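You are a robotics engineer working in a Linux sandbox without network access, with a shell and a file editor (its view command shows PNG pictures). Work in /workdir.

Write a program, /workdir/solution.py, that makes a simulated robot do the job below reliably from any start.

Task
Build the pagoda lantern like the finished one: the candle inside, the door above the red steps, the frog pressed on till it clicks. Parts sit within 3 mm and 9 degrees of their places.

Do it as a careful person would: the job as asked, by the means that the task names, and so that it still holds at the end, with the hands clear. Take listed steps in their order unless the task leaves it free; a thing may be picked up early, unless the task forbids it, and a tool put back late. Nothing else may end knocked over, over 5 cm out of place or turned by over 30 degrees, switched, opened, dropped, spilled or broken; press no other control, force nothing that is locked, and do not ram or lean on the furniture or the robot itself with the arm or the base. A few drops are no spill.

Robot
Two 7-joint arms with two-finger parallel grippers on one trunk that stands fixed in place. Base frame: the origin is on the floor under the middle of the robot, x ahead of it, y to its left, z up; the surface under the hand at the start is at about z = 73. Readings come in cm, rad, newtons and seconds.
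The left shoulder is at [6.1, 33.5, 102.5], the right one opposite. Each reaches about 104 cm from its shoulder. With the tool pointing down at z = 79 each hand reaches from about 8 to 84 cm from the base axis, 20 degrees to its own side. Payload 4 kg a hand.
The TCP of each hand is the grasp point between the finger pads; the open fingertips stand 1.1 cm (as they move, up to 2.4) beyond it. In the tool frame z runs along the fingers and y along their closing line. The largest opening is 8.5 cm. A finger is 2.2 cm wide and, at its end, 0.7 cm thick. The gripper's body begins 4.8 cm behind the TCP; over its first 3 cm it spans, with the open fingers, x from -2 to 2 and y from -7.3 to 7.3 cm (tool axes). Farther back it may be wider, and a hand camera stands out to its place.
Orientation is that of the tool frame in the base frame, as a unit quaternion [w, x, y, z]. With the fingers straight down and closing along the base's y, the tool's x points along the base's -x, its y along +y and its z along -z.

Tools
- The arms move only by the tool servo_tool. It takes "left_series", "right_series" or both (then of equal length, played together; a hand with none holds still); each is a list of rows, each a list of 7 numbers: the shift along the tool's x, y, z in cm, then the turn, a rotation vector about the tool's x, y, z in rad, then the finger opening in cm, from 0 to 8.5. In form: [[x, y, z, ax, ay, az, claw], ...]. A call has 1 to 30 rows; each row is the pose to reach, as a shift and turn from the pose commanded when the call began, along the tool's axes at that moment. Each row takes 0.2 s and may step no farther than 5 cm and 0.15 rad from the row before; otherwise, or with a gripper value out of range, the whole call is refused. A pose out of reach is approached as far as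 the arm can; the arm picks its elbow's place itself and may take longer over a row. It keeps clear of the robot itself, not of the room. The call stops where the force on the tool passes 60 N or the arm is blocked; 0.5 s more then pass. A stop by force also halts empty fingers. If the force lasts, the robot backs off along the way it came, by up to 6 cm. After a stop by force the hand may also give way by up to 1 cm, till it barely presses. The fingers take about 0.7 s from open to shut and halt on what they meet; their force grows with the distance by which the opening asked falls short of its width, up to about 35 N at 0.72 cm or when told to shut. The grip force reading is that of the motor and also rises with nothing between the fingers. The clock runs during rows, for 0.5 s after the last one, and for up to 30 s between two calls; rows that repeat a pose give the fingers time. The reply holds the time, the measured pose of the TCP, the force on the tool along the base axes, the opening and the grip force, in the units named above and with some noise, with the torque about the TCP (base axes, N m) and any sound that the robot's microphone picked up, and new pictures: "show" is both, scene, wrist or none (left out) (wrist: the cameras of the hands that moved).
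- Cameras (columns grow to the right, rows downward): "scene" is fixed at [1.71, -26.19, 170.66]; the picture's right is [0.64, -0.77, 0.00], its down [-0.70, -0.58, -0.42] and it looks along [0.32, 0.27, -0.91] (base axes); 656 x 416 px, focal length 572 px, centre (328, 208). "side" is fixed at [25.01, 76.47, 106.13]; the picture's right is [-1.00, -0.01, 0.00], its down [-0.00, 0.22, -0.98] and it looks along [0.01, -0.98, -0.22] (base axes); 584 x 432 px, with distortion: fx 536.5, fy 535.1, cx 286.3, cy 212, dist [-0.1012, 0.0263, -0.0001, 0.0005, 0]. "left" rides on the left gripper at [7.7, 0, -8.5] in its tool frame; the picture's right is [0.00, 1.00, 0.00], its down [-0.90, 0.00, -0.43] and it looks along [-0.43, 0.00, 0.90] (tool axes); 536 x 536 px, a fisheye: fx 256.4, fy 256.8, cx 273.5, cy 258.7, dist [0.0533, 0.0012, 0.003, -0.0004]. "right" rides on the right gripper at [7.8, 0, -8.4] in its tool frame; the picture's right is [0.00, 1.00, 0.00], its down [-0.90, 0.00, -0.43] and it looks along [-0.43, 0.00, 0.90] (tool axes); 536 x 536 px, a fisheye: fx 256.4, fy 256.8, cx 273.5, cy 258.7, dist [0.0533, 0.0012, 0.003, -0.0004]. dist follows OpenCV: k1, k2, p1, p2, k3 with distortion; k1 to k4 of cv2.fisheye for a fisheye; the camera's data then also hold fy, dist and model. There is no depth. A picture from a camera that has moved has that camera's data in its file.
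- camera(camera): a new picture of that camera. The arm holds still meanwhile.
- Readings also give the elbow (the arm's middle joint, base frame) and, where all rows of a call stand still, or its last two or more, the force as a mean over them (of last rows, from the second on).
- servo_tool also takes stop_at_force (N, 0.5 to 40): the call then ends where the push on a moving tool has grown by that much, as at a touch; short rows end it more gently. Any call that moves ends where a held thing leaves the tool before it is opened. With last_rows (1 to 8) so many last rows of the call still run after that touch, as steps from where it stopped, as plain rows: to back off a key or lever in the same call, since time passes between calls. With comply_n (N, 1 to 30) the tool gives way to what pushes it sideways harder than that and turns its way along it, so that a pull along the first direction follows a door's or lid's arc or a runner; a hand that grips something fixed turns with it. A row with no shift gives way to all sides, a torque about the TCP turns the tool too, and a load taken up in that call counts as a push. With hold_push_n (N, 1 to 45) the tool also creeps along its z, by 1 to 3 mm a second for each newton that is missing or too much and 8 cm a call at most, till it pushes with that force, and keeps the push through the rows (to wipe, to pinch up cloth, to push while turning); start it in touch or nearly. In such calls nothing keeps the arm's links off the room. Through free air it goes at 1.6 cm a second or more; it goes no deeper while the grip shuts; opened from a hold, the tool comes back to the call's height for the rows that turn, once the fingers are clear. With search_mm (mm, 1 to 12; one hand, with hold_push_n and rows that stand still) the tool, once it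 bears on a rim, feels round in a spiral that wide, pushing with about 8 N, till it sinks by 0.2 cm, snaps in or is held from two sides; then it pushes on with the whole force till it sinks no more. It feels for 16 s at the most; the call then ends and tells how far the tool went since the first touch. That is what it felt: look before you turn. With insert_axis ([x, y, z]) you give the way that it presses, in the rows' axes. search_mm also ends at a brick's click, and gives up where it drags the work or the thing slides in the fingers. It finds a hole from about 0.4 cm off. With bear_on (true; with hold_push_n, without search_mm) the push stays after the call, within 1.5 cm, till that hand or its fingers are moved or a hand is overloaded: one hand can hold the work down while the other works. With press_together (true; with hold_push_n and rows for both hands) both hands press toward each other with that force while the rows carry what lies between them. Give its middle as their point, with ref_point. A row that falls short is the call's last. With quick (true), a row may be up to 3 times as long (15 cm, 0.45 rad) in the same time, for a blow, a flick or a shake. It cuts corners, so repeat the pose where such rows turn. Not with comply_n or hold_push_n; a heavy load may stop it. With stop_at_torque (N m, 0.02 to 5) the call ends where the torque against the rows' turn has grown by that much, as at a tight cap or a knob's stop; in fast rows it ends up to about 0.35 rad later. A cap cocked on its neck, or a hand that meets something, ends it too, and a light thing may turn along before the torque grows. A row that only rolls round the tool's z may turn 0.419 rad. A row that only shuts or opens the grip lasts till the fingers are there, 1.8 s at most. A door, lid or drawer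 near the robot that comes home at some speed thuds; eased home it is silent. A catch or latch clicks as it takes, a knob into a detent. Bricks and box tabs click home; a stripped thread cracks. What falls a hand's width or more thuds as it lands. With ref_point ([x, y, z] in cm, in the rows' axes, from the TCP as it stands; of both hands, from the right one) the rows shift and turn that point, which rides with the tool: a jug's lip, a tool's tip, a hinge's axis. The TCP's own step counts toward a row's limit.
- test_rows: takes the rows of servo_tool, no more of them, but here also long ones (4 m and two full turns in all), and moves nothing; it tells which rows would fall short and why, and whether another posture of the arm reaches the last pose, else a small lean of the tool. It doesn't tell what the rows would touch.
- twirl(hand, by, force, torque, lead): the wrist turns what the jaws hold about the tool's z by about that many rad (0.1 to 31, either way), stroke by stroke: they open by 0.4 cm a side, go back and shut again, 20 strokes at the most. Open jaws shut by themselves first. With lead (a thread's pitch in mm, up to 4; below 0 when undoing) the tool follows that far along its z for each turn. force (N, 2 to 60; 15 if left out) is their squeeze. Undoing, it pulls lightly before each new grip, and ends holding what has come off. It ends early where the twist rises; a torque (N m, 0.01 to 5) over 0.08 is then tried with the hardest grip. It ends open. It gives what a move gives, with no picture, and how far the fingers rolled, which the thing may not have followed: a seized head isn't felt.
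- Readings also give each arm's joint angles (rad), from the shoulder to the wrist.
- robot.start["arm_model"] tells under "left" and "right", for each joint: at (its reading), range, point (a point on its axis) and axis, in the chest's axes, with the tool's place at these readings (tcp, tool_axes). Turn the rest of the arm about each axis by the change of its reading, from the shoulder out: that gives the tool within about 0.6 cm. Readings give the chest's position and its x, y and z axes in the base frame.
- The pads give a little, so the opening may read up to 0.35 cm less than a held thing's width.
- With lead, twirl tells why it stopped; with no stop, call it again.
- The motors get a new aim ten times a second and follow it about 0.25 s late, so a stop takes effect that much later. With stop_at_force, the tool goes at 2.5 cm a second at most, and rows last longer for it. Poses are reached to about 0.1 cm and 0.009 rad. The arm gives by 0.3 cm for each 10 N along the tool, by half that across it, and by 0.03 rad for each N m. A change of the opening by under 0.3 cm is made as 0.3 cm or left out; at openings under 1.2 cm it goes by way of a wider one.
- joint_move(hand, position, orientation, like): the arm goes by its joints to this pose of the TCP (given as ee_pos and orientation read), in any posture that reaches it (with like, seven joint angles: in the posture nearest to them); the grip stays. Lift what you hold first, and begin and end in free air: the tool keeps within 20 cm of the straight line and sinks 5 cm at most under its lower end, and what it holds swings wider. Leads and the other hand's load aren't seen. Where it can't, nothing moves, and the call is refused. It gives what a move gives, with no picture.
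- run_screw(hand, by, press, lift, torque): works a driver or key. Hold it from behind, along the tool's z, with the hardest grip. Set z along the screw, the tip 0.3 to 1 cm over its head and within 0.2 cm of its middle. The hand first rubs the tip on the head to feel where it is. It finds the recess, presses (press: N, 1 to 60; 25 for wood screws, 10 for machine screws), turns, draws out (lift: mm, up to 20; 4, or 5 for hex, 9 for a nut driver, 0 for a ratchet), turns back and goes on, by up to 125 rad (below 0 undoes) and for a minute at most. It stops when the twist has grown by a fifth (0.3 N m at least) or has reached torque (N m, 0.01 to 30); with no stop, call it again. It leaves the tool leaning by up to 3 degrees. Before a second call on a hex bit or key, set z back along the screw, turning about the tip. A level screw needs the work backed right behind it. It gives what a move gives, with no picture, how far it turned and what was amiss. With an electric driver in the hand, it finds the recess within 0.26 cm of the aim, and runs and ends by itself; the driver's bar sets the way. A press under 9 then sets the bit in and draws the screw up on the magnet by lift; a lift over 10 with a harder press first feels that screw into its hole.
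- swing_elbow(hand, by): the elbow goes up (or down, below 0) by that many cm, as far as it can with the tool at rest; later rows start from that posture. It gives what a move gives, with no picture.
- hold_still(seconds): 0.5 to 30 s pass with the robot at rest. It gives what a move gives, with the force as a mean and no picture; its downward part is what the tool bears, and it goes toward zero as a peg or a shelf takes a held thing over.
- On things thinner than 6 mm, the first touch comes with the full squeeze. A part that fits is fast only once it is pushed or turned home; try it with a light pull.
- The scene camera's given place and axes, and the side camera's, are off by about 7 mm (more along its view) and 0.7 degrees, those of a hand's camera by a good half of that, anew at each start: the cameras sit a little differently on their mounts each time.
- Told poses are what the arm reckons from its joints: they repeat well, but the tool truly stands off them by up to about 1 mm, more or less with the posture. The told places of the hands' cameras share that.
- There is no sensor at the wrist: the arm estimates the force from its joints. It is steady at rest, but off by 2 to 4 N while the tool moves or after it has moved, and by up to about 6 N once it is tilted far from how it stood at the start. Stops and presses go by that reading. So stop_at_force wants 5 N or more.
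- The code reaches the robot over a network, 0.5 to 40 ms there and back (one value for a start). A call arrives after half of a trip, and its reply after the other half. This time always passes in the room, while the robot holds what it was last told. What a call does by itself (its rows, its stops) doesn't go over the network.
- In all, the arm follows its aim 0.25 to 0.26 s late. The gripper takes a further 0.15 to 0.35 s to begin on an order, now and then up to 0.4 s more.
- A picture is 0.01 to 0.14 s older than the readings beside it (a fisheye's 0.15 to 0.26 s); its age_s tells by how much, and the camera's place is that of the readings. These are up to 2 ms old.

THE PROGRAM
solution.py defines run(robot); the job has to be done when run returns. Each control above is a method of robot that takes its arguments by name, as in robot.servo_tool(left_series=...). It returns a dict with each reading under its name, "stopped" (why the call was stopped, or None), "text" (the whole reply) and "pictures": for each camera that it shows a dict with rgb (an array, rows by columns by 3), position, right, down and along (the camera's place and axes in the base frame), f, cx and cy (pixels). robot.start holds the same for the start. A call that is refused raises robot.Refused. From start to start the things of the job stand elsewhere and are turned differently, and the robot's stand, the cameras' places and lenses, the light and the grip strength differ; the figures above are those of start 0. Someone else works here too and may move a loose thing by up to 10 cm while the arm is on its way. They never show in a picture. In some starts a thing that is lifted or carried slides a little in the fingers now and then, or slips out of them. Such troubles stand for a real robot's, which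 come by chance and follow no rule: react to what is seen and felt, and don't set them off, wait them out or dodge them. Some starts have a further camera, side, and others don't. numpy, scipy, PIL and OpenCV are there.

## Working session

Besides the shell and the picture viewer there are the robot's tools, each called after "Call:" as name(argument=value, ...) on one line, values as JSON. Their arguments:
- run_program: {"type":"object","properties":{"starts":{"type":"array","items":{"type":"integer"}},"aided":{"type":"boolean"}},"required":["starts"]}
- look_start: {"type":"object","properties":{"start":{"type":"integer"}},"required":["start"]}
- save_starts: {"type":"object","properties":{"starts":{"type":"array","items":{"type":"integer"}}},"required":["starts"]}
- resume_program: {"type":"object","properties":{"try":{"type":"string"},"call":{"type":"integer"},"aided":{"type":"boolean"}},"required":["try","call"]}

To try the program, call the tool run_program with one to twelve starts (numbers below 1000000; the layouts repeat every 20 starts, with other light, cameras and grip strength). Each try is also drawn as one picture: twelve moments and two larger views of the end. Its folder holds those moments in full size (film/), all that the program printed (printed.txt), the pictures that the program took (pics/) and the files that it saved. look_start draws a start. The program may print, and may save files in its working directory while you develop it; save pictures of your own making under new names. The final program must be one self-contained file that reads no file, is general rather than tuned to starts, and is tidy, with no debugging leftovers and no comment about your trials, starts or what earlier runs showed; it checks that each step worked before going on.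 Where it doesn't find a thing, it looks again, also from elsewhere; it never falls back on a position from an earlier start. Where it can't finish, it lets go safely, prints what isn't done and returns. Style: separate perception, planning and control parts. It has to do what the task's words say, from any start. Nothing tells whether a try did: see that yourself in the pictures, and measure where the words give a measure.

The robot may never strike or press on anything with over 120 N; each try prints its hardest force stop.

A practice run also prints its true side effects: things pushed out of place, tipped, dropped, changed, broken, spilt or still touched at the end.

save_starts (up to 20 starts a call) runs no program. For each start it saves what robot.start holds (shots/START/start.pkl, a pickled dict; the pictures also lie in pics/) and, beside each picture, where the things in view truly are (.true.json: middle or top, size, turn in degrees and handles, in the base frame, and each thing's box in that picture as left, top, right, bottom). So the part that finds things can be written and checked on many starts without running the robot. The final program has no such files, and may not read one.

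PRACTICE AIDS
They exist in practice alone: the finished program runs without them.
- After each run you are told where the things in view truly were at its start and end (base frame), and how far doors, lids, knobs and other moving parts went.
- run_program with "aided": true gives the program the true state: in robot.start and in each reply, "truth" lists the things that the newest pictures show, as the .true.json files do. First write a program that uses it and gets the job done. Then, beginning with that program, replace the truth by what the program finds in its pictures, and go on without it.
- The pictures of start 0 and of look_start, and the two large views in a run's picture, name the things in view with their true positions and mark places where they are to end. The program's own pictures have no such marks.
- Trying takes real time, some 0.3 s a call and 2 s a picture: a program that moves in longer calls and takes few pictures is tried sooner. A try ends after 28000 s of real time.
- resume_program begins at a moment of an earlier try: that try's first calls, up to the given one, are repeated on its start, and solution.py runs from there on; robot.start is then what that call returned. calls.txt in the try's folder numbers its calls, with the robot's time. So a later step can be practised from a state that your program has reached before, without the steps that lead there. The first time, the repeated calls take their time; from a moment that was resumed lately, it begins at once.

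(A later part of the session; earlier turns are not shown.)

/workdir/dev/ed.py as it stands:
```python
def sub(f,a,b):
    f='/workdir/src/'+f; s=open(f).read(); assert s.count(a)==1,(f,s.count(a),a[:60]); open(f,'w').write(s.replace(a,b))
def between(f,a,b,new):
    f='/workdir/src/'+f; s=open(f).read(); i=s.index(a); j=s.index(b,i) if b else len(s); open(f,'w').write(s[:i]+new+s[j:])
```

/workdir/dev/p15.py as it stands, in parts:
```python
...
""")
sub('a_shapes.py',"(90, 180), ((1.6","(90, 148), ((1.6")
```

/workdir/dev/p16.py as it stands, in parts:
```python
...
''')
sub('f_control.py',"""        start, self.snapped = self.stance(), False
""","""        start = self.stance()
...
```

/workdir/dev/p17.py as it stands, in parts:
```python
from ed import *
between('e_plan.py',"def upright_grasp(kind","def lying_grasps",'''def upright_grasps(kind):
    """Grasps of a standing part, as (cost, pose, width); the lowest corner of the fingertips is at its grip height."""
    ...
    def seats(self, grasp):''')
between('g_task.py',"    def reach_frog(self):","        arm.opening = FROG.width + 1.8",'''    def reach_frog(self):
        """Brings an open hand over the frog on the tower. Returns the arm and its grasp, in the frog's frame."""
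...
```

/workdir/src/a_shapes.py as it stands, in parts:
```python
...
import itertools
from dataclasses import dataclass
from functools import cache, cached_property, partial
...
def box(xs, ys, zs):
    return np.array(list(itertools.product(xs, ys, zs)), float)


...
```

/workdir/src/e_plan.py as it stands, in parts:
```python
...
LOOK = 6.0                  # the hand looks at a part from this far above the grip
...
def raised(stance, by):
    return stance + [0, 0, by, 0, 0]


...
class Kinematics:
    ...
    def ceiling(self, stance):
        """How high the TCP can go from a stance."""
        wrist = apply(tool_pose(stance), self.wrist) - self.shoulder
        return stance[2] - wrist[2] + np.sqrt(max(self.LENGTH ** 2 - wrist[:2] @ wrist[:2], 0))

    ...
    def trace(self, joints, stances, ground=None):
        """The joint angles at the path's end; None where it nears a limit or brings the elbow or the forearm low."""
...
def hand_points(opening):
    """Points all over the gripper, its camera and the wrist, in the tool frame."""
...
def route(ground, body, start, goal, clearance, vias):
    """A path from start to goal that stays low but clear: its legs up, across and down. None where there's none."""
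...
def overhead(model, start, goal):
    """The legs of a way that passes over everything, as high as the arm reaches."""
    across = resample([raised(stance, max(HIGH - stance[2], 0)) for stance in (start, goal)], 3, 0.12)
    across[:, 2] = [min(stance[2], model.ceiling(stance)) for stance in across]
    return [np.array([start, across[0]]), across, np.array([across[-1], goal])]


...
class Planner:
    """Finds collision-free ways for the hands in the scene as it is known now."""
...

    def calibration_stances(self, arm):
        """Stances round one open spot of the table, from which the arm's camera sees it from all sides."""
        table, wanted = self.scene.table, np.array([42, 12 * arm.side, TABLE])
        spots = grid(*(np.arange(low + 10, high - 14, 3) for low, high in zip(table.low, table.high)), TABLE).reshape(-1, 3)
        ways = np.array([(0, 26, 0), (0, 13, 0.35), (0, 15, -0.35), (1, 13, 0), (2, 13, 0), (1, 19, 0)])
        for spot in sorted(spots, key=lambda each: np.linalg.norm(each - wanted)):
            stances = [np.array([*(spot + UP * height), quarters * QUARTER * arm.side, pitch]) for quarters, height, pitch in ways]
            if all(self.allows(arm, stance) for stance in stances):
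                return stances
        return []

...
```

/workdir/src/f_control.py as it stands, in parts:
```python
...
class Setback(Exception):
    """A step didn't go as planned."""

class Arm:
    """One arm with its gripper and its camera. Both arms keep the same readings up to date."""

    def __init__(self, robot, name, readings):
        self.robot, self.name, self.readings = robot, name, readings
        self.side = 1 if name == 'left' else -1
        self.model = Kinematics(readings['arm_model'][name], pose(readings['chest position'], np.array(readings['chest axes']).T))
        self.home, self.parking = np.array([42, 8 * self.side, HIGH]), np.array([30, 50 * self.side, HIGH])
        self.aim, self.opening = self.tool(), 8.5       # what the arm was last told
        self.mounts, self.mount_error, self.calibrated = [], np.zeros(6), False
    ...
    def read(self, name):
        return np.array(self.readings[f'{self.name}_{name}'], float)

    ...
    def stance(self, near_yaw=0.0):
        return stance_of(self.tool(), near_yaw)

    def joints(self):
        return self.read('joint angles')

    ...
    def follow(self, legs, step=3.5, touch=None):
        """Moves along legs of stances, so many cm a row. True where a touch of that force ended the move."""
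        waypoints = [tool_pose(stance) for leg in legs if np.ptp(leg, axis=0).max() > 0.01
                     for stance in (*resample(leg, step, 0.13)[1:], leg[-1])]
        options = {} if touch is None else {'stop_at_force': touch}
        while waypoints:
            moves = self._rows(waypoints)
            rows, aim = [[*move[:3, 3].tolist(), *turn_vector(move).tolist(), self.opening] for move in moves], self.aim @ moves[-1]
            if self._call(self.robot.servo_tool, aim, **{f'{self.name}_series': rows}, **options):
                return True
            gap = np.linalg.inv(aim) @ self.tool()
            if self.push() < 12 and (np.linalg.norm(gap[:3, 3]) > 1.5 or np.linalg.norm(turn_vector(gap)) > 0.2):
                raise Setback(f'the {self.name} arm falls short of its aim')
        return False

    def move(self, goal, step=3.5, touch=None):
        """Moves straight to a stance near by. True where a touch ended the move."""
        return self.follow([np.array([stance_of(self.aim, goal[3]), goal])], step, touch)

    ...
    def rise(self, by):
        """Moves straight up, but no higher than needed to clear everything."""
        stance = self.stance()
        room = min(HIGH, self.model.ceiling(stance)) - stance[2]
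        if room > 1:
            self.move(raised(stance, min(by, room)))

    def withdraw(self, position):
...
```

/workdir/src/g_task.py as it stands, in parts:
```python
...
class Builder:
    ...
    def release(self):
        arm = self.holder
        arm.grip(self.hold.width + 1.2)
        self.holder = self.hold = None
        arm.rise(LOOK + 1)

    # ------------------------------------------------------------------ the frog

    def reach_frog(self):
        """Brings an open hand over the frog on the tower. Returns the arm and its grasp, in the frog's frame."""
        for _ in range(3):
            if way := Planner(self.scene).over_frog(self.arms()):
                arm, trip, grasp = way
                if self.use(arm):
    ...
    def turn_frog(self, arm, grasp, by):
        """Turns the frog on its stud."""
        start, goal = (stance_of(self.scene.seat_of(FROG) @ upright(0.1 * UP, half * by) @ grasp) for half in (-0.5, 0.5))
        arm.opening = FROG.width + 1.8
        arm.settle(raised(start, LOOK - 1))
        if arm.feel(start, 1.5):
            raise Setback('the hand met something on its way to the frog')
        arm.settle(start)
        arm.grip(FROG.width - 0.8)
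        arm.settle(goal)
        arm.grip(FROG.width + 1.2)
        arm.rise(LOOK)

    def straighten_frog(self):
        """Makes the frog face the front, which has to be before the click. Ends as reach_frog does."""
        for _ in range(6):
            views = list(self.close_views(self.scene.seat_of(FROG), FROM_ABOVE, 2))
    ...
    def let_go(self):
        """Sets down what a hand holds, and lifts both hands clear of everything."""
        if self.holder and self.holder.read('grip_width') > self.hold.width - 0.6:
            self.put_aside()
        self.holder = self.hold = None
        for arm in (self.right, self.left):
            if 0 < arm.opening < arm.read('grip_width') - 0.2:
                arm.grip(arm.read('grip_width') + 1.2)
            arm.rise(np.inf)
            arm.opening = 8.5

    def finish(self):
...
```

Call:
run_program(starts=[216,201,202,203,204,205,206,207], aided=true)

```text
start 216: the program ran to its end; ended at 422 s after 271 calls; force stops 0; side effects: none; picture: runs/020_start216/film.png
truly, at the start (base frame, cm): lantern plinth middle [69.7, -9.0, 74.8], turned 5.0 degrees; lantern column middle [67.6, -23.1, 75.7], turned 25.0 degrees; lantern floor middle [39.1, 14.1, 74.5], turned -116.0 degrees; red candle middle [54.7, -7.4, 74.2], turned 147.0 degrees; lantern chamber middle [53.1, -15.9, 76.2], turned -137.0 degrees; large lantern roof middle [58.1, 5.9, 75.3], turned -62.0 degrees; upper lantern storey middle [43.9, 3.4, 75.0], turned -94.0 degrees; small lantern roof middle [55.5, -29.5, 75.1], turned -76.0 degrees; frog finial middle [38.3, -10.2, 74.6], turned -144.0 degrees; finished pagoda lantern middle [72.7, 7.0, 86.9], turned -90.0 degrees; bamboo tray middle [55.0, 34.5, 73.9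], turned -90.0 degrees
truly, at the end (base frame, cm): lantern plinth middle [69.7, -9.0, 74.9], turned 5.0 degrees; lantern column middle [69.7, -9.0, 78.3], turned 5.0 degrees; lantern floor middle [69.7, -9.0, 81.5], turned -86.0 degrees; red candle middle [69.7, -9.0, 83.5], turned -93.0 degrees; lantern chamber middle [43.8, 0.1, 76.2], turned -91.0 degrees; large lantern roof middle [58.1, 5.9, 75.3], turned -62.0 degrees; upper lantern storey middle [42.1, -20.7, 75.0], turned -94.0 degrees; small lantern roof middle [55.5, -29.5, 75.1], turned -76.0 degrees; frog finial middle [38.3, -10.2, 74.6], turned -144.0 degrees; finished pagoda lantern middle [72.7, 7.0, 86.9], turned -90.0 degrees
81 HOOK drop candle [62.8 -8.2 89.2 -0.5 -0.6]
83 dropped
105 Standing the storey on an open spot.
136 Standing the candle on an open spot.
205 HOOK drop chamber [ 58.2 -13.9  82.   -1.7   0.8]
207 dropped
234 Standing the chamber on an open spot.
247 the right arm falls short of its aim
248 the right arm falls short of its aim
249 the right arm falls short of its aim
250 the right arm falls short of its aim
251 the right arm falls short of its aim
252 the right arm falls short of its aim
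253 the right arm falls short of its aim
254 the right arm falls short of its aim
255 the right arm falls short of its aim
256 the right arm falls short of its aim
258 the right arm falls short of its aim
260 the right arm falls short of its aim
262 the right arm falls short of its aim
264 the right arm falls short of its aim
266 the right arm falls short of its aim
268 the right arm falls short of its aim
270 the right arm falls short of its aim
271 the right arm falls short of its aim
271 Not done: the chamber is not in place; the large roof is not in place; the 
calls 271 cpu 39 real 437

start 201: the program ran to its end; ended at 290 s after 180 calls; force stops 0; side effects: none; picture: runs/020_start201/film.png
truly, at the start (base frame, cm): lantern plinth middle [63.7, -3.7, 74.8], turned -18.0 degrees; lantern column middle [42.6, -0.7, 75.7], turned -105.0 degrees; lantern floor middle [36.9, 9.7, 74.5], turned -132.0 degrees; red candle middle [36.0, -29.4, 74.2], turned -27.0 degrees; lantern chamber middle [38.9, -12.7, 76.2], turned 5.0 degrees; large lantern roof middle [51.1, 15.0, 75.3], turned -89.0 degrees; upper lantern storey middle [36.6, 17.6, 75.0], turned -103.0 degrees; small lantern roof middle [48.3, -21.0, 75.1], turned -80.0 degrees; frog finial middle [41.7, 23.1, 74.6], turned -95.0 degrees; finished pagoda lantern middle [67.7, 12.0, 86.9], turned -90.0 degrees; bamboo tray middle [50.0, 39.5, 73.9], turned -90.0 degrees
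truly, at the end (base frame, cm): lantern plinth middle [63.7, -3.7, 74.9], turned -18.0 degrees; lantern column middle [63.6, -3.7, 78.3], turned -108.0 degrees; lantern floor middle [63.6, -3.6, 81.5], turned -108.0 degrees; red candle middle [47.4, -13.5, 74.2], turned -20.0 degrees; lantern chamber middle [38.9, -12.7, 76.2], turned 5.0 degrees; large lantern roof middle [51.1, 15.0, 75.3], turned -89.0 degrees; upper lantern storey middle [36.6, 17.6, 75.0], turned -103.0 degrees; small lantern roof middle [48.3, -21.0, 75.1], turned -80.0 degrees; frog finial middle [41.7, 23.1, 74.6], turned -95.0 degrees; finished pagoda lantern middle [67.7, 12.0, 86.9], turned -90.0 degrees; bamboo tray middle [50.0, 39.5, 73.9], turned -90.0 degrees
36 HOOK drop column [46.1 -1.3 78.5 -0.2 -0. ]
38 dropped
64 Standing the column on an open spot.
77 the right arm falls short of its aim
78 the right arm falls short of its aim
79 the right arm falls short of its aim
80 the right arm falls short of its aim
81 the right arm falls short of its aim
83 the right arm falls short of its aim
84 the right arm falls short of its aim
85 the right arm falls short of its aim
86 the right arm falls short of its aim
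167 HOOK drop candle [ 50.2 -15.   83.3  -0.4   0.8]
169 dropped
170 the right arm falls short of its aim
171 the right arm falls short of its aim
172 the right arm falls short of its aim
173 the right arm falls short of its aim
174 the right arm falls short of its aim
175 the right arm falls short of its aim
176 the right arm falls short of its aim
177 the right arm falls short of its aim
178 the right arm falls short of its aim
179 the right arm falls short of its aim
180 the right arm falls short of its aim
180 Not done: the candle is not in place; the chamber is not in place; the larg
calls 180 cpu 28 real 298

start 202: the program ran to its end; ended at 762 s after 441 calls; force stops 0; side effects: none; picture: runs/020_start202/film.png
truly, at the start (base frame, cm): lantern plinth middle [58.5, -3.5, 74.8], turned -35.0 degrees; lantern column middle [52.4, 9.3, 75.7], turned -62.0 degrees; lantern floor middle [39.6, -9.4, 74.5], turned 149.0 degrees; red candle middle [28.8, 11.9, 74.2], turned 99.0 degrees; lantern chamber middle [41.3, 0.3, 76.2], turned 15.0 degrees; large lantern roof middle [42.8, 23.5, 75.3], turned -95.0 degrees; upper lantern storey middle [31.1, 26.0, 75.0], turned -16.0 degrees; small lantern roof middle [49.8, -19.0, 75.1], turned -89.0 degrees; frog finial middle [62.8, -17.6, 74.6], turned -85.0 degrees; finished pagoda lantern middle [62.7, 17.0, 86.9], turned -90.0 degrees; bamboo tray middle [45.0, 44.5, 73.9], turned -90.0 degrees
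truly, at the end (base frame, cm): lantern plinth middle [58.5, -3.5, 74.9], turned -35.0 degrees; lantern column middle [58.5, -3.5, 78.3], turned -125.0 degrees; lantern floor middle [58.6, -3.5, 81.5], turned 145.0 degrees; red candle middle [58.6, -3.5, 83.5], turned 114.0 degrees; lantern chamber middle [58.6, -3.4, 85.5], turned -35.0 degrees; large lantern roof middle [58.6, -3.4, 90.0], turned -125.0 degrees; upper lantern storey middle [58.7, -3.4, 93.3], turned -35.0 degrees; small lantern roof middle [58.6, -3.4, 96.3], turned -125.0 degrees; frog finial middle [58.6, -3.4, 99.1], turned -33.0 degrees; bamboo tray middle [45.0, 44.5, 73.9], turned -90.0 degrees
83 HOOK drop candle [48.5  8.8 81.1  0.5  0.5]
85 dropped
86 stopped in row 4 (right hand): the arm was blocked; the commanded pose is n
207 HOOK drop small roof [ 52.  -12.8  99.3  -0.2   0.4]
209 dropped
211 the right arm falls short of its aim
274 HOOK drop frog [ 60.9 -11.1 100.6   0.5  -0.1]
276 dropped
310 Standing the frog on an open spot.
351 Standing the frog on an open spot.
441 The lantern is finished.
calls 441 cpu 62 real 740

start 203: the program ran to its end; ended at 605 s after 375 calls; force stops 0; side effects: none; picture: runs/020_start203/film.png
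truly, at the start (base frame, cm): lantern plinth middle [42.3, -8.9, 74.8], turned -55.0 degrees; lantern column middle [61.1, -3.1, 75.7], turned 124.0 degrees; lantern floor middle [47.0, 6.3, 74.5], turned -126.0 degrees; red candle middle [65.6, -27.9, 74.2], turned 115.0 degrees; lantern chamber middle [30.6, -26.1, 76.2], turned 85.0 degrees; large lantern roof middle [48.1, 19.7, 75.3], turned -68.0 degrees; upper lantern storey middle [30.4, -1.3, 75.0], turned 49.0 degrees; small lantern roof middle [44.2, -23.0, 75.1], turned -82.0 degrees; frog finial middle [35.5, 24.7, 74.6], turned -177.0 degrees; finished pagoda lantern middle [62.7, 12.0, 86.9], turned -90.0 degrees; bamboo tray middle [45.0, 39.5, 73.9], turned -90.0 degrees
truly, at the end (base frame, cm): lantern plinth middle [42.3, -8.9, 74.9], turned -55.0 degrees; lantern column middle [42.4, -8.9, 78.3], turned 125.0 degrees; lantern floor middle [42.4, -8.9, 81.5], turned -145.0 degrees; red candle middle [42.4, -9.0, 83.5], turned 129.0 degrees; lantern chamber middle [42.4, -8.9, 85.5], turned -55.0 degrees; large lantern roof middle [42.4, -8.8, 90.0], turned -55.0 degrees; upper lantern storey middle [42.4, -8.9, 93.3], turned 35.0 degrees; small lantern roof middle [42.4, -9.0, 96.3], turned -55.0 degrees; frog finial middle [42.4, -9.0, 99.1], turned -56.0 degrees; bamboo tray middle [45.0, 39.5, 73.9], turned -90.0 degrees
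53 HOOK drop floor [46.6  5.3 77.2 -0.6 -0. ]
55 dropped
129 HOOK drop chamber [ 31.5 -25.3  81.9  -0.2   0.8]
131 dropped
273 HOOK drop frog [35.9 22.4 77.4  1.8  0. ]
275 dropped
375 The lantern is finished.
calls 375 cpu 51 real 604

start 204: the program ran to its end; ended at 118 s after 84 calls; force stops 0; side effects: none; picture: runs/020_start204/film.png
truly, at the start (base frame, cm): lantern plinth middle [56.4, -3.1, 74.8], turned 2.0 degrees; lantern column middle [49.3, -18.9, 75.7], turned 118.0 degrees; lantern floor middle [34.9, -0.9, 74.5], turned 21.0 degrees; red candle middle [38.4, -28.1, 74.2], turned 96.0 degrees; lantern chamber middle [62.2, -18.8, 76.2], turned -132.0 degrees; large lantern roof middle [49.0, 15.6, 75.3], turned -79.0 degrees; upper lantern storey middle [35.9, 9.0, 75.0], turned -9.0 degrees; small lantern roof middle [52.4, -28.7, 75.1], turned -84.0 degrees; frog finial middle [39.3, -20.8, 74.6], turned 136.0 degrees; finished pagoda lantern middle [62.7, 12.0, 86.9], turned -90.0 degrees; bamboo tray middle [45.0, 39.5, 73.9], turned -90.0 degrees
truly, at the end (base frame, cm): lantern plinth middle [56.5, -3.1, 74.9], turned 2.0 degrees; lantern column middle [56.5, -3.0, 78.3], turned 92.0 degrees; lantern floor middle [42.9, -2.4, 74.5], turned 15.0 degrees; red candle middle [38.4, -28.1, 74.2], turned 96.0 degrees; lantern chamber middle [62.2, -18.8, 76.2], turned -132.0 degrees; large lantern roof middle [49.0, 15.6, 75.3], turned -79.0 degrees; upper lantern storey middle [35.9, 9.0, 75.0], turned -9.0 degrees; small lantern roof middle [52.4, -28.7, 75.1], turned -84.0 degrees; frog finial middle [39.3, -20.8, 74.6], turned 136.0 degrees; finished pagoda lantern middle [62.7, 12.0, 86.9], turned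 -90.0 degrees; bamboo tray middle [45.0, 39.5, 73.9], turned -90.0 degrees
60 HOOK drop floor [43.9 -1.9 80.3  0.2  0.7]
62 dropped
63 the right arm falls short of its aim
64 the right arm falls short of its aim
65 the right arm falls short of its aim
66 the right arm falls short of its aim
67 the right arm falls short of its aim
68 the right arm falls short of its aim
69 the right arm falls short of its aim
70 the right arm falls short of its aim
71 the right arm falls short of its aim
72 the right arm falls short of its aim
73 the right arm falls short of its aim
74 the right arm falls short of its aim
75 the right arm falls short of its aim
76 the right arm falls short of its aim
77 the right arm falls short of its aim
78 the right arm falls short of its aim
79 the right arm falls short of its aim
80 the right arm falls short of its aim
81 the right arm falls short of its aim
82 the right arm falls short of its aim
83 the right arm falls short of its aim
84 the right arm falls short of its aim
84 Not done: the floor is not in place; the candle is not in place; the chambe
calls 84 cpu 12 real 159

start 205: the program ran to its end; ended at 742 s after 448 calls; force stops 0; side effects: none; picture: runs/020_start205/film.png
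truly, at the start (base frame, cm): lantern plinth middle [54.8, 5.8, 74.8], turned 28.0 degrees; lantern column middle [39.3, 12.0, 75.7], turned -108.0 degrees; lantern floor middle [25.4, 21.6, 74.5], turned -140.0 degrees; red candle middle [26.4, -20.0, 74.2], turned 118.0 degrees; lantern chamber middle [31.6, -12.1, 76.2], turned -148.0 degrees; large lantern roof middle [44.5, 22.8, 75.3], turned -101.0 degrees; upper lantern storey middle [26.3, 1.9, 75.0], turned -139.0 degrees; small lantern roof middle [54.1, -16.4, 75.1], turned -124.0 degrees; frog finial middle [36.5, 2.4, 74.6], turned 35.0 degrees; finished pagoda lantern middle [57.7, 22.0, 86.9], turned -90.0 degrees
truly, at the end (base frame, cm): lantern plinth middle [54.8, 5.8, 74.9], turned 28.0 degrees; lantern column middle [54.9, 5.8, 78.3], turned -153.0 degrees; lantern floor middle [54.9, 5.9, 81.5], turned 117.0 degrees; red candle middle [54.8, 5.9, 83.5], turned 86.0 degrees; lantern chamber middle [54.9, 5.9, 85.5], turned 28.0 degrees; large lantern roof middle [54.8, 5.9, 90.0], turned -62.0 degrees; upper lantern storey middle [54.9, 5.9, 93.3], turned -152.0 degrees; small lantern roof middle [54.9, 5.9, 96.3], turned -152.0 degrees; frog finial middle [54.9, 5.9, 99.1], turned 24.0 degrees; bamboo tray middle [40.0, 49.5, 73.9], turned -90.0 degrees
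36 HOOK drop column [47.2  8.9 84.1 -0.7 -0.6]
38 dropped
63 Standing the column on an open spot.
70 the fingers did not close on the column as they should
101 Standing the column on an open spot.
176 HOOK drop floor [43.3 -4.  77.2  0.3 -0. ]
178 dropped
314 HOOK drop small roof [ 54.2 -14.   83.8  -0.6  -0. ]
316 dropped
448 The lantern is finished.
calls 448 cpu 70 real 727

start 206: the program ran to its end; ended at 2257 s after 916 calls; force stops 0; side effects: none; picture: runs/020_start206/film.png
truly, at the start (base frame, cm): lantern plinth middle [51.8, -11.0, 74.8], turned 14.0 degrees; lantern column middle [36.2, -15.5, 75.7], turned -53.0 degrees; lantern floor middle [39.5, -5.0, 74.5], turned 83.0 degrees; red candle middle [30.0, -7.7, 74.2], turned -162.0 degrees; lantern chamber middle [26.7, -21.5, 76.2], turned -7.0 degrees; large lantern roof middle [36.6, 11.4, 75.3], turned -97.0 degrees; upper lantern storey middle [25.0, 13.6, 75.0], turned -119.0 degrees; small lantern roof middle [37.7, -26.4, 75.1], turned -72.0 degrees; frog finial middle [24.4, -2.9, 74.6], turned 7.0 degrees; finished pagoda lantern middle [57.7, 12.0, 86.9], turned -90.0 degrees; bamboo tray middle [40.0, 39.5, 73.9], turned -90.0 degrees
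truly, at the end (base frame, cm): lantern plinth middle [51.8, -11.0, 74.9], turned 14.0 degrees; lantern column middle [51.8, -10.9, 78.3], turned -77.0 degrees; lantern floor middle [51.8, -10.9, 81.5], turned 103.0 degrees; red candle middle [51.8, -10.9, 83.5], turned -149.0 degrees; lantern chamber middle [51.8, -10.9, 85.5], turned 14.0 degrees; large lantern roof middle [51.8, -10.8, 90.0], turned -76.0 degrees; upper lantern storey middle [51.8, -10.9, 93.3], turned -77.0 degrees; small lantern roof middle [51.8, -10.9, 96.3], turned -76.0 degrees; frog finial middle [50.9, 5.7, 74.2], turned 83.0 degrees; bamboo tray middle [40.0, 39.5, 73.9], turned -90.0 degrees
95 the chamber is no longer in its place
130 HOOK drop chamber [ 31.5 -15.9  81.8  -0.1  -0.4]
132 dropped
133 the right arm falls short of its aim
210 HOOK drop storey [30.1  8.8 80.8  1.2 -0.6]
212 dropped
297 HOOK drop frog [39.2 -7.1 95.6  0.3 -0.6]
299 dropped
340 the frog is not to be seen
381 the frog is not to be seen
422 the frog is not to be seen
463 the frog is not to be seen
504 the frog is not to be seen
545 the frog is not to be seen
586 the frog is not to be seen
627 the frog is not to be seen
668 the frog is not to be seen
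709 the frog is not to be seen
750 the frog is not to be seen
791 the frog is not to be seen
832 the frog is not to be seen
873 the frog is not to be seen
914 the frog is not to be seen
916 Not done: the frog is not in place.
calls 916 cpu 292 real 1819

start 207: the program ran to its end; ended at 1954 s after 911 calls; force stops 0; side effects: none; picture: runs/020_start207/film.png
truly, at the start (base frame, cm): lantern plinth middle [56.1, -4.2, 74.8], turned -41.0 degrees; lantern column middle [67.9, -11.6, 75.7], turned 78.0 degrees; lantern floor middle [41.4, 11.8, 74.5], turned 117.0 degrees; red candle middle [39.7, -12.3, 74.2], turned -51.0 degrees; lantern chamber middle [37.6, -4.2, 76.2], turned -35.0 degrees; large lantern roof middle [53.8, 13.9, 75.3], turned -96.0 degrees; upper lantern storey middle [63.3, 22.6, 75.0], turned 30.0 degrees; small lantern roof middle [48.1, -28.0, 75.1], turned -93.0 degrees; frog finial middle [36.6, -21.9, 74.6], turned 61.0 degrees; finished pagoda lantern middle [67.7, 12.0, 86.9], turned -90.0 degrees; bamboo tray middle [50.0, 39.5, 73.9], turned -90.0 degrees
truly, at the end (base frame, cm): lantern plinth middle [56.2, -4.4, 74.9], turned -42.0 degrees; lantern column middle [56.2, -4.3, 78.3], turned 48.0 degrees; lantern floor middle [56.2, -4.2, 81.5], turned 138.0 degrees; red candle middle [56.1, -4.2, 83.5], turned -63.0 degrees; lantern chamber middle [56.2, -4.3, 85.5], turned -42.0 degrees; large lantern roof middle [51.4, 9.0, 75.2], turned -123.0 degrees; upper lantern storey middle [63.3, 22.6, 75.0], turned 30.0 degrees; small lantern roof middle [48.1, -28.0, 75.1], turned -93.0 degrees; frog finial middle [36.6, -21.9, 74.6], turned 61.0 degrees; bamboo tray middle [50.0, 39.5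, 73.9], turned -90.0 degrees
29 things round the column are no longer in their places
87 HOOK drop floor [46.7  6.  82.2 -1.   0.8]
89 dropped
182 HOOK drop large roof [54.2  7.4 98.6 -0.3  0.4]
184 dropped
208 Standing the large roof on an open spot.
213 the right arm falls short of its aim
255 Standing the large roof on an open spot.
260 the fingers did not close on the large roof as they should
294 Standing the large roof on an open spot.
298 the fingers did not close on the large roof as they should
335 Standing the large roof on an open spot.
341 the fingers did not close on the large roof as they should
389 Standing the large roof on an open spot.
393 the fingers did not close on the large roof as they should
436 Standing the large roof on an open spot.
442 the fingers did not close on the large roof as they should
480 Standing the large roof on an open spot.
485 the fingers did not close on the large roof as they should
524 Standing the large roof on an open spot.
529 the fingers did not close on the large roof as they should
568 Standing the large roof on an open spot.
575 the fingers did not close on the large roof as they should
609 Standing the large roof on an open spot.
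614 the fingers did not close on the large roof as they should
652 Standing the large roof on an open spot.
657 the fingers did not close on the large roof as they should
696 Standing the large roof on an open spot.
701 the fingers did not close on the large roof as they should
741 Standing the large roof on an open spot.
746 the fingers did not close on the large roof as they should
783 Standing the large roof on an open spot.
790 the fingers did not close on the large roof as they should
825 Standing the large roof on an open spot.
830 the fingers did not close on the large roof as they should
864 Standing the large roof on an open spot.
868 the fingers did not close on the large roof as they should
904 Standing the large roof on an open spot.
908 the fingers did not close on the large roof as they should
911 Not done: the large roof is not in place; the storey is not in place; the s
calls 911 cpu 260 real 1557
```

```bash
cd /workdir/dev; cat calls.py; python calls.py 020_start204 58 66 j; python calls.py 020_start216 240 258 j; python calls.py 020_start201 72 88 j;  python calls.py 020_start202 83 88 j
```

```text
import sys,pickle,glob,numpy as np
sys.path[:0]=['/workdir/dev','/workdir']
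import lantern as L
np.set_printoptions(precision=2,suppress=True,linewidth=250)
log=pickle.load(open(glob.glob(f'/workdir/runs/{sys.argv[1]}/log.pkl')[0],'rb')); a,b=map(int,sys.argv[2:4]); J=len(sys.argv)>4
for i in range(a,min(b+1,len(log))):
    n,k,r=log[i]
    h='left' if 'left_series' in k or 'left' in (k.get('hand'),k.get('camera')) else 'right'
    if isinstance(r,str): print(i,n,h,'REFUSED',r); continue
    if n=='camera': print(i,'camera',h); continue
    T=L.pose(r[h+'_ee_pos'],L.Rotation.from_quat(np.roll(r[h+'_orientation'],-1)).as_matrix()); s=L.stance_of(T); rows=k.get(h+'_series',[])
    print(i,h[0],n[:5],len(rows),'t%.1f'%r['t'],s[:3],np.degrees([*s[3:],np.arcsin(T[2,1])]).round(1),'F',np.array(r[h+'_ft_force']).round(1),'w',r[h+'_grip_width'],rows and round(rows[-1][6],2),r[h+'_grip_force'],k.get('stop_at_force',''),(r['stopped'] or '')[:70],r.get('heard') or '',np.array(r[h+'_joint angles']) if J else '')
58 r servo 8 t94.3 [45.07 -1.92 77.11] [12.2 -0.   0.1] F [ 0.5  1.2 -1.1] w 5.8 5.0 29.6    [ 0.15  1.03 -0.94  1.64  0.96  1.    1.93]
59 r servo 2 t95.2 [45.02 -1.89 80.11] [12.2  0.1  0.1] F [ 1.2 -2.4 -1.5] w 5.8 5.0 29.2    [ 0.14  0.98 -0.97  1.62  0.91  1.05  1.97]
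60 r servo 8 t98.1 [43.87 -1.88 80.33] [12.4 41.5  0.4] F [ 1.  -2.3 -2.1] w 5.8 5.0 29.3  stopped in row 8 (right hand): the arm was blocked (forearm on somethi  [ 0.28  1.39 -0.99  0.77  0.54  1.88  2.42]
61 r servo 1 t99.2 [43.88 -1.88 80.35] [12.4 41.5  0.4] F [ 0.8 -2.4 -1. ] w 7.84 7.8 0.0    [ 0.28  1.39 -0.99  0.77  0.54  1.88  2.42]
62 r hold_ 0 t100.2 [43.87 -1.88 80.33] [12.4 41.5  0.4] F [ 0.9 -2.3 -1. ] w 7.84 [] 0.0    [ 0.28  1.39 -0.99  0.77  0.54  1.88  2.42]
63 r servo 7 t102.6 [43.96 -1.84 93.93] [12.4 41.2  0.5] F [ 0.1 -1.2 -2.5] w 7.84 7.8 0.1    [ 0.42  1.11 -0.47  0.67  0.06  2.05  2.59]
64 r servo 3 t103.3 [43.87 -1.87 94.28] [11.8 40.7  0.5] F [ 2.3 -0.5 -2.4] w 7.84 7.8 0.0    [ 0.41  1.09 -0.47  0.68  0.06  2.04  2.58]
65 r servo 3 t104.1 [43.99 -1.86 94.85] [11.8 40.1  0.4] F [ 1.8 -0.9  0.8] w 7.84 7.8 0.0    [ 0.41  1.09 -0.47  0.68  0.06  2.05  2.58]
66 r servo 3 t104.8 [44.02 -1.89 95.26] [11.8 40.2  0.4] F [ 1.8 -0.9  0.3] w 7.84 7.8 0.1    [ 0.41  1.08 -0.47  0.67  0.06  2.06  2.58]
240 camera right
241 r servo 15 t395.2 [43.81  1.16 81.99] [-91.6 -39.3  -0. ] F [-1.1 -2.1 -0.8] w 5.4 4.6 24.9    [1.06 1.14 0.31 0.92 0.14 1.65 0.66]
242 r servo 3 t396.3 [43.82  1.09 81.92] [-91.5 -39.2   0. ] F [-0.7 -1.7 -2.1] w 5.4 4.6 24.4    [1.06 1.14 0.31 0.93 0.14 1.64 0.66]
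243 r servo 13 t398.9 [43.74  1.13 78.15] [-91.6 -39.3  -0. ] F [-2.5 -3.   0.8] w 5.4 4.6 24.1 5 stopped in row 10 (right hand): the force on the tool changed by as mu  [1.06 1.19 0.3  0.93 0.13 1.59 0.64]
244 r servo 5 t399.9 [43.75  1.16 78.14] [-91.5 -39.2   0. ] F [-2.6 -1.8  0.4] w 5.4 4.6 24.1 6 stopped in row 2 (right hand): the force on the tool changed by as muc  [1.06 1.19 0.29 0.93 0.13 1.59 0.64]
245 r servo 1 t401.0 [43.76  1.16 78.14] [-91.4 -38.8   0.1] F [-2.9 -2.9  0.7] w 6.63 6.6 0.1    [1.06 1.19 0.29 0.94 0.13 1.58 0.64]
246 r servo 4 t402.3 [43.79  1.18 85.14] [-91.4 -38.6   0.1] F [-1.6 -1.7 -0.5] w 6.63 6.6 0.1    [1.06 1.09 0.29 0.93 0.16 1.68 0.67]
247 r servo 7 t404.5 [ 43.83   1.04 102.35] [-91.2 -38.4   0.1] F [-2.  -3.4 -0.1] w 6.63 6.6 0.0    [1.11 0.97 0.59 0.66 0.04 2.05 0.92]
248 r servo 2 t405.2 [ 43.83   1.19 102.9 ] [-90.7 -38.1   0.6] F [-0.8 -1.8 -0.4] w 6.63 6.6 0.1    [1.12 0.96 0.59 0.65 0.05 2.05 0.92]
249 r servo 2 t405.9 [ 43.84   1.17 103.19] [-90.7 -38.1   0.6] F [-1.5 -1.4  0.4] w 6.63 6.6 0.1    [1.11 0.96 0.59 0.65 0.05 2.06 0.93]
250 r servo 2 t406.6 [ 43.83   1.13 103.48] [-90.7 -37.8   0.9] F [-1.7 -0.4  0.3] w 6.63 6.6 0.2    [1.12 0.95 0.59 0.65 0.05 2.05 0.92]
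251 r servo 2 t407.3 [ 43.79   1.15 103.88] [-90.3 -37.3   1.1] F [-2.1 -1.1  0.5] w 6.63 6.6 0.1    [1.12 0.94 0.59 0.66 0.05 2.05 0.93]
252 r servo 2 t408.0 [ 43.75   1.14 104.18] [-90.4 -37.3   1. ] F [-1.6 -0.3 -0.7] w 6.63 6.6 0.2    [1.12 0.94 0.59 0.65 0.05 2.06 0.93]
253 r servo 2 t408.7 [ 43.74   1.15 104.55] [-89.9 -36.9   1.4] F [-1.   0.1 -0.2] w 6.63 6.6 0.0    [1.13 0.93 0.59 0.66 0.06 2.05 0.93]
254 r servo 2 t409.4 [ 43.77   1.09 104.85] [-90.1 -36.5   1.1] F [-1.4  0.4 -0.2] w 6.63 6.6 0.0    [1.12 0.92 0.59 0.65 0.06 2.06 0.94]
255 r servo 2 t410.1 [ 43.72   1.12 105.15] [-89.3 -36.3   1.5] F [-2.1 -0.4 -0.5] w 6.63 6.6 0.0    [1.13 0.91 0.59 0.66 0.06 2.04 0.94]
256 r servo 2 t410.8 [ 43.74   1.1  105.55] [-89.5 -36.3   1.5] F [-2.6 -1.3  0.8] w 6.63 6.6 0.1    [1.12 0.91 0.59 0.65 0.07 2.06 0.94]
257 r servo 2 t411.5 [ 43.71   1.12 105.78] [-89.4 -36.1   1.7] F [-1.3 -0.7  0.3] w 6.63 6.6 0.1    [1.14 0.91 0.63 0.65 0.04 2.06 0.96]
258 r servo 16 t412.7 [ 43.68   1.14 105.97] [-89.1 -35.7   1.8] F [-1.7 -1.9 -0.4] w 8.51 8.5 0.2    [1.14 0.9  0.62 0.65 0.04 2.05 0.96]
72 r servo 3 t121.2 [49.96 -8.3  81.63] [164.1 -30.1  -0.1] F [ 0.9  0.6 -2.7] w 4.2 3.4 38.6    [ 0.03  1.13 -0.74  1.1   0.28  1.46 -0.9 ]
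73 r servo 12 t123.8 [49.97 -8.4  77.66] [164.1 -30.1  -0.1] F [-0.3  0.6 -0.4] w 4.2 3.4 39.6 5 stopped in row 10 (right hand): the force on the tool changed by as mu  [ 0.03  1.19 -0.73  1.11  0.31  1.4  -0.89]
74 r servo 5 t124.8 [50.03 -8.37 77.63] [164.2 -30.   -0. ] F [-0.8  1.5 -1.6] w 4.2 3.4 38.9 6 stopped in row 3 (right hand): the force on the tool changed by as muc  [ 0.03  1.19 -0.72  1.11  0.31  1.4  -0.89]
75 r servo 1 t125.9 [50.03 -8.37 77.62] [164.1 -30.4   0.3] F [ 0.2  1.9 -1.3] w 5.43 5.4 0.1    [ 0.04  1.2  -0.72  1.1   0.31  1.41 -0.89]
76 r servo 3 t127.0 [50.   -8.37 84.68] [164.1 -30.4   0.3] F [ 0.   1.2 -1.2] w 5.43 5.4 0.0    [ 0.04  1.09 -0.74  1.07  0.26  1.52 -0.91]
77 r servo 9 t129.4 [ 50.08  -8.3  106.89] [163.7 -30.4  -0.2] F [0.  1.1 0. ] w 5.43 5.4 0.1    [ 0.15  0.9  -0.65  0.63  0.07  2.05 -0.94]
78 r servo 2 t130.1 [ 50.08  -8.31 107.08] [163.6 -30.2  -0.2] F [-0.8  0.8 -2.2] w 5.43 5.4 0.0    [ 0.17  0.88 -0.56  0.63  0.01  2.05 -0.91]
79 r servo 2 t130.9 [ 50.17  -8.39 107.57] [163.1 -29.8  -0.8] F [-0.4  1.1 -2.2] w 5.43 5.4 0.1    [ 0.14  0.89 -0.66  0.63  0.07  2.05 -0.94]
80 r servo 2 t131.6 [ 50.13  -8.39 107.92] [163.2 -29.8  -0.8] F [ 0.8  1.7 -1.4] w 5.43 5.4 0.0    [ 0.15  0.89 -0.66  0.62  0.07  2.06 -0.95]
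81 r servo 2 t132.3 [ 50.09  -8.38 108.12] [163.3 -29.4  -1.1] F [ 0.6  1.4 -0.8] w 5.43 5.4 0.1    [ 0.15  0.87 -0.62  0.63  0.04  2.05 -0.93]
82 r servo 2 t133.0 [ 49.94  -8.53 109.06] [162.6 -28.6  -1.5] F [ 0.8  0.2 -0.9] w 5.43 5.4 0.2    [ 0.12  0.87 -0.74  0.63  0.12  2.05 -0.98]
83 r servo 7 t134.3 [ 49.91  -8.52 109.18] [162.6 -28.6  -1.5] F [ 0.7  0.6 -1.2] w 8.51 8.5 0.0    [ 0.16  0.84 -0.58  0.63  0.01  2.05 -0.92]
84 r servo 7 t135.0 [ 49.91  -8.52 109.18] [162.6 -28.6  -1.5] F [ 0.7  0.7 -1.2] w 8.51 8.5 0.1    [ 0.16  0.84 -0.58  0.63  0.01  2.05 -0.92]
85 r servo 7 t135.8 [ 49.79  -8.49 109.3 ] [162.6 -28.2  -1.1] F [ 0.9  0.9 -0.7] w 8.51 8.5 0.1    [ 0.16  0.84 -0.58  0.64  0.02  2.05 -0.93]
86 r servo 7 t136.5 [ 49.77  -8.49 109.46] [162.2 -28.2  -1.1] F [ 1.3  2.2 -1.9] w 8.51 8.5 0.2    [ 0.17  0.83 -0.52  0.64 -0.02  2.05 -0.92]
87 r servo 7 t139.3 [ 41.96  -8.12 117.95] [168.1   0.3  -0.1] F [ 0.6  1.4 -0.4] w 8.51 8.5 0.1    [ 0.3   0.35 -0.51  1.05  0.17  1.78 -0.95]
88 r joint 0 t147.6 [ 41.98  -8.03 118.  ] [-39.3  -0.1   0.1] F [ 0.3  0.4 -0.3] w 8.51 [] 0.0    [ 0.21  0.38 -0.68  1.03  0.24  1.8   1.66]
83 r servo 6 t126.0 [48.5   8.78 81.14] [30.1 26.6 -0. ] F [ 2.4 -2.1  0. ] w 3.08 2.3 30.3    [ 0.69  1.47 -1.02  0.11  0.89  2.05  2.84]
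84 r servo 1 t127.2 [48.54  8.74 81.15] [30.  26.6 -0.1] F [ 2.  -2.6 -0.4] w 5.15 5.1 0.1    [ 0.69  1.48 -1.02  0.11  0.89  2.06  2.84]
85 r hold_ 0 t128.2 [48.54  8.74 81.17] [30.  26.5  0. ] F [ 2.1 -2.4 -0.3] w 5.15 [] 0.0    [ 0.69  1.48 -1.02  0.11  0.89  2.06  2.84]
86 r servo 19 t129.7 [48.81  8.96 75.3 ] [30.3 23.4  0.1] F [ 2.5 -0.8 -1.3] w 8.51 8.5 0.1  stopped in row 4 (right hand): the arm was blocked; the commanded pose  [ 0.6   1.47 -0.93  0.4   0.78  1.81  2.74]
87 r servo 18 t134.5 [ 41.89  -7.99 118.08] [21.  -0.2 -0. ] F [ 1.1 -1.2  0.3] w 8.51 8.5 0.1    [ 0.55  0.32 -0.09  1.05  0.03  1.78  2.88]
88 r joint 0 t138.7 [ 41.98  -8.   118.01] [-39.   0.   0.] F [ 1.8 -2.4 -0.3] w 8.51 [] 0.1    [ 0.24  0.38 -0.63  1.03  0.23  1.8   1.68]
```

```bash
cd /workdir/dev; cat > p18.py <<'E'
from ed import *
sub('f_control.py','''class Arm:
''','''class Shortfall(Setback):
    """The arm didn't get as far as it was told."""


class Arm:
''')
s=open('/workdir/src/f_control.py').read().replace("raise Setback(f'the {self.name} arm falls short","raise Shortfall(f'the {self.name} arm falls short"); open('/workdir/src/f_control.py','w').write(s)
sub('f_control.py','''        """Moves straight up, but no higher than needed to clear everything."""''','''        """Moves straight up as far as the arm can, but no higher than needed to clear everything."""''')
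sub('f_control.py','''            self.move(raised(stance, min(by, room)))
''','''            with suppress(Shortfall):
                self.move(raised(stance, min(by, room)))
''')
sub('a_shapes.py',"from dataclasses","from contextlib import suppress\nfrom dataclasses")
sub('e_plan.py',"[min(stance[2], model.ceiling(stance)) for stance in across]","[min(stance[2], max(model.ceiling(stance), min(start[2], goal[2]))) for stance in across]")
sub('e_plan.py','''    def calibration_stances(self, arm):''','''    def way_upright(self, arm):
        """The legs that bring a leaning, empty hand upright near by; none where there's no such way."""
        start = arm.stance()
        for shift in sorted(box((0, -8, -16, 8), (0, -8, 8), (0,)), key=np.linalg.norm):
            legs = route(self.everything, hand_points(8.5), start, np.array([*start[:3] + shift, start[3], 0]), 4, [])
            if legs and arm.model.trace(arm.joints(), np.vstack(legs[:2])) is not None:
                return legs[:2]
        return []

    def calibration_stances(self, arm):''')
sub('g_task.py','''        arm.rise(LOOK + 1)

''','''        arm.rise(LOOK + 1)
        self.level(arm, 0.45)

    def level(self, arm, pitch):
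        """Brings a hand upright that leans by more than that, since a bent wrist keeps it from rising."""
        if abs(arm.stance()[4]) > pitch and self.scene.table is not None:
            arm.follow(Planner(self.scene).way_upright(arm))

''')
sub('g_task.py','''            arm.rise(np.inf)
            arm.opening = 8.5
''','''            arm.rise(LOOK)
            self.level(arm, 0.2)
            arm.rise(np.inf)
            arm.opening = 8.5
''')
E
python p18.py; ../build.sh; grep -A12 'drop frog' ../runs/020_start206/log.txt | cut -c1-150; grep -A24 'drop large' ../runs/020_start207/log.txt | cut -c1-150;  grep -A34 'drop frog' ../runs/020_start202/log.txt | cut -c1-150; grep -h EXAMINE ../runs/020_start2{16,01,03,05,02}/log.txt; python calls.py 020_start207 208 213;  python calls.py 020_start207 255 260;python calls.py 020_start207 294 298
```

```text
297 HOOK drop frog [39.2 -7.1 95.6  0.3 -0.6]
298   heard thud
299 Setback: dropped
306 survey 3 built 8 missing ['frog'] tipped []
312 survey 5 built 8 missing ['frog'] tipped []
319   joint_move [ 0.07  0.41 -0.85  1.3   0.31  1.56  2.  ] [ 0.14  0.42 -0.84  1.03  0.32  1.81  2.02]
322 survey 7 built 8 missing ['frog'] tipped []
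324   joint_move [ 0.56  0.3  -0.07  1.32  0.02  1.52 -1.98] [ 0.56  0.32 -0.07  1.04  0.02  1.78 -1.97]
329   joint_move [ 0.07  0.41 -0.85  1.3   0.31  1.56  2.32] [ 0.14  0.42 -0.84  1.03  0.32  1.82  2.34]
340 EXAMINE frog 4 False cerr [  0.89 -16.57  25.98] tilt 0 true 120 z 74.2
340 Setback: the frog is not to be seen
347 survey 3 built 8 missing ['frog'] tipped []
353 survey 5 built 8 missing ['frog'] tipped []
182 HOOK drop large roof [54.2  7.4 98.6 -0.3  0.4]
184 Setback: dropped
190 survey 3 built 5 missing [] tipped []
204 EXAMINE large roof 4 True cerr [-0.36  0.04  2.61] tilt 38 true 144 z 75.2
204 plan large roof ('right', '', array([-287.,   -0.]), array([ 60., -38.]), 5.8, 0) 
208   refine large roof True cerr [-0.22  0.21  2.61] tilt 38 true 144 z 75.2
208 Standing the large roof on an open spot.
212   push 6 True gap 0.64 [-0.9  0.3  1.1] 
213 Setback: the right arm falls short of its aim
223 survey 3 built 5 missing ['large roof'] tipped []
229 survey 5 built 5 missing ['large roof'] tipped []
236 survey 7 built 5 missing [] tipped []
250 EXAMINE large roof 4 True cerr [1.18 1.11 2.23] tilt 27 true 144 z 75.2
250 plan large roof ('right', 'reform', array([-122.,   -0.]), array([ 0., 27.]), 5.8, 0) 
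252   joint_move [ 1.16  0.36  0.83  1.35 -0.26  1.55  1.31] [ 1.05  0.35  0.74  1.07 -0.25  1.8   1.28]
255   refine large roof True cerr [0.71 1.2  2.24] tilt 27 true 144 z 75.2
255 Standing the large roof on an open spot.
260 Setback: the fingers did not close on the large roof as they should
268 survey 3 built 5 missing ['large roof'] tipped []
274 survey 5 built 5 missing [] tipped []
289 EXAMINE large roof 4 True cerr [1.22 0.93 2.08] tilt 25 true 144 z 75.2
289 plan large roof ('right', '', array([-301.,    0.]), array([  0., -25.]), 5.8, 0) 
294   refine large roof True cerr [0.87 0.96 2.07] tilt 25 true 144 z 75.2
294 Standing the large roof on an open spot.
298 Setback: the fingers did not close on the large roof as they should
274 HOOK drop frog [ 60.9 -11.1 100.6   0.5  -0.1]
275   heard thud, thud
276 Setback: dropped
286 survey 3 built 8 missing [] tipped [('frog', 105)]
305 EXAMINE frog 4 True cerr [-0.04 -0.11 -0.14] tilt 120 true 120 z 74.2
305 plan frog ('right', 'reform', array([ 40., -40.]), array([120., 100.]), 5.16, 20) 
307   joint_move [ 1.16  0.36  0.83  1.35 -0.26  1.55 -1.87] [ 1.06  0.35  0.76  1.06 -0.25  1.81 -1.9 ]
310   refine frog True cerr [ 0.16  0.08 -0.13] tilt 120 true 120 z 74.2
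310 Standing the frog on an open spot.
321   push 5 True gap -24.01 [-2.7  0.2  1.1] 
322   push 6 True gap -24.01 [-2.8  0.4  0.6] 
331   joint_move [ 0.07  0.41 -0.85  1.3   0.31  1.56  2.73] [ 0.13  0.43 -0.87  1.02  0.34  1.82  2.74]
336 survey 3 built 8 missing [] tipped []
348 EXAMINE frog 4 True cerr [ 0.09 -0.04  0.03] tilt 7 true 0 z 74.6
348 plan frog ('right', '', array([-291.,   -0.]), array([0., 7.]), 5.16, 0) 
351   refine frog True cerr [0.12 0.04 0.03] tilt 7 true 0 z 74.6
351 Standing the frog on an open spot.
359   push 5 True gap -24.41 [ 1.3 -2.4  0.3] 
360   push 6 True gap -24.46 [ 0.5 -1.9  1.2] 
372 survey 3 built 8 missing [] tipped []
389 EXAMINE frog 4 True err [ 0.04  0.04 -0.  ] 1 tilt 0
393   refine frog True err [ 0.06  0.03 -0.  ] 1 tilt 0
393   face frog True err [ 0.06  0.03 -0.  ] 0 tilt 0
398   refine frog True err [ 0.06 -0.02 -0.  ] 0 tilt 0
398   face frog True err [ 0.06 -0.02 -0.  ] -1 tilt 0
398 plan frog ('right', '', array([-3., -0.]), array([-32.,  -0.]), 5.16, 0) 
400   refine frog True err [ 0.13 -0.05 -0.  ] -1 tilt 0
400   face frog True err [ 0.13 -0.05 -0.  ] -1 tilt 0
406   hold moved [-0.06 -0.08 -0.  ] [-0.  0. -0.] bias [-0.  0.  0.]
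408   slid True [ 0.01  0.07 -0.11] [-0.1 -0.   0.3]
408   tower True [58.71 -3.47] -125.4 err [0.21 0.03 0.  ] 0 tilt 0
412   slid True [ 0.02  0.06 -0.09] [-0.  -0.   0.2]
412   tower True [58.72 -3.48] -125.2 err [0.22 0.02 0.  ] 0 tilt 0
414   push 5 True gap 0.02 [ 0.9 -1.1  0.9] 
415   push 6 True gap 0.01 [ 0.5 -1.1  0.8] 
102 EXAMINE candle 4 True cerr [ 0.11 -0.05  0.22] tilt 91 true 90 z 74.5
134 EXAMINE candle 4 True cerr [ 0.11 -0.08  0.24] tilt 90 true 90 z 74.5
169 EXAMINE candle 4 True err [ 0.08 -0.04  0.  ] 0 tilt 0
229 EXAMINE chamber 4 True cerr [ 0.03 -0.01  0.28] tilt 89 true 90 z 75.7
 59 EXAMINE column 4 True cerr [-0.14 -0.04 -0.04] tilt 90 true 90 z 75.1
109 EXAMINE column 4 True err [-0.11 -0.06 -0.  ] 0 tilt 0
 74 EXAMINE floor 4 True err [ 0.08 -0.08 -0.  ] 0 tilt 0
152 EXAMINE chamber 4 True err [ 0.03 -0.05 -0.  ] 90 tilt 0
297 EXAMINE frog 4 True err [ 0.06 -0.06 -0.  ] -3 tilt 0
 61 EXAMINE column 4 True cerr [-18.48  12.1   -1.05] tilt 45 true 0 z 75.7
 97 EXAMINE column 4 True cerr [-18.83  12.11  -1.02] tilt 46 true 0 z 75.7
136 EXAMINE column 4 True err [0.09 0.05 0.  ] 0 tilt 0
167 EXAMINE floor 4 True err [0.07 0.09 0.  ] 1 tilt 0
197 EXAMINE floor 4 True err [0.09 0.08 0.  ] 0 tilt 0
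337 EXAMINE small roof 4 True err [0.11 0.12 0.  ] 0 tilt 0
107 EXAMINE candle 4 True err [ 0.17 -0.02 -0.  ] 0 tilt 0
236 EXAMINE small roof 4 True err [ 0.07  0.   -0.  ] 0 tilt 0
305 EXAMINE frog 4 True cerr [-0.04 -0.11 -0.14] tilt 120 true 120 z 74.2
348 EXAMINE frog 4 True cerr [ 0.09 -0.04  0.03] tilt 7 true 0 z 74.6
389 EXAMINE frog 4 True err [ 0.04  0.04 -0.  ] 1 tilt 0
208 camera right
209 r servo 2 t333.2 [51.11  9.95 85.07] [73.4 -0.3  0. ] F [ 2.  -0.2 -0.3] w 5.85 5.8 0.0    
210 r servo 2 t334.1 [51.11  9.94 85.18] [73.4 -0.3  0. ] F [ 0.9 -0.1 -0.6] w 5.85 5.8 0.1    
211 camera right
212 r servo 5 t336.9 [51.1   9.98 80.8 ] [72.8  0.2  0.3] F [-0.9  0.3  1.1] w 5.85 5.8 0.7 6 stopped in row 5 (right hand): the force on the tool changed by as muc  
213 r servo 2 t337.9 [51.   10.11 80.57] [73.5 -0.4  0.4] F [-1.3  1.1  6.2] w 5.91 5.8 2.3 7   
255 camera right
256 r servo 2 t437.5 [52.07 10.76 84.83] [-122.4   -0.2    0.1] F [0.5 0.  1.4] w 5.85 5.8 0.1    
257 camera right
258 r servo 5 t440.3 [52.02 10.74 79.87] [-122.4   -0.2    0.1] F [ 2.3 -1.1 -0.1] w 5.85 5.8 0.0 6   
259 r servo 2 t441.2 [52.08 10.82 79.89] [-122.4   -0.2    0.1] F [ 2.1 -0.3  0. ] w 5.85 5.8 0.0    
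260 r servo 1 t442.3 [52.08 10.82 79.9 ] [-122.4   -0.2    0.1] F [2.4 0.2 1.3] w 3.24 3.2 0.2    
294 camera right
295 r servo 2 t522.6 [52.18 10.54 84.74] [56.9 -0.1 -0.1] F [-0.4  1.1  0.1] w 5.85 5.8 0.1    
296 camera right
297 r servo 5 t525.5 [52.2  10.57 79.76] [57.  -0.1 -0.1] F [ 0.4  0.6 -0.6] w 5.85 5.8 0.0 6   
298 r servo 1 t526.8 [52.15 10.7  79.91] [57.  -0.2  0. ] F [-1.5  3.   2.1] w 3.27 3.2 0.8    
```

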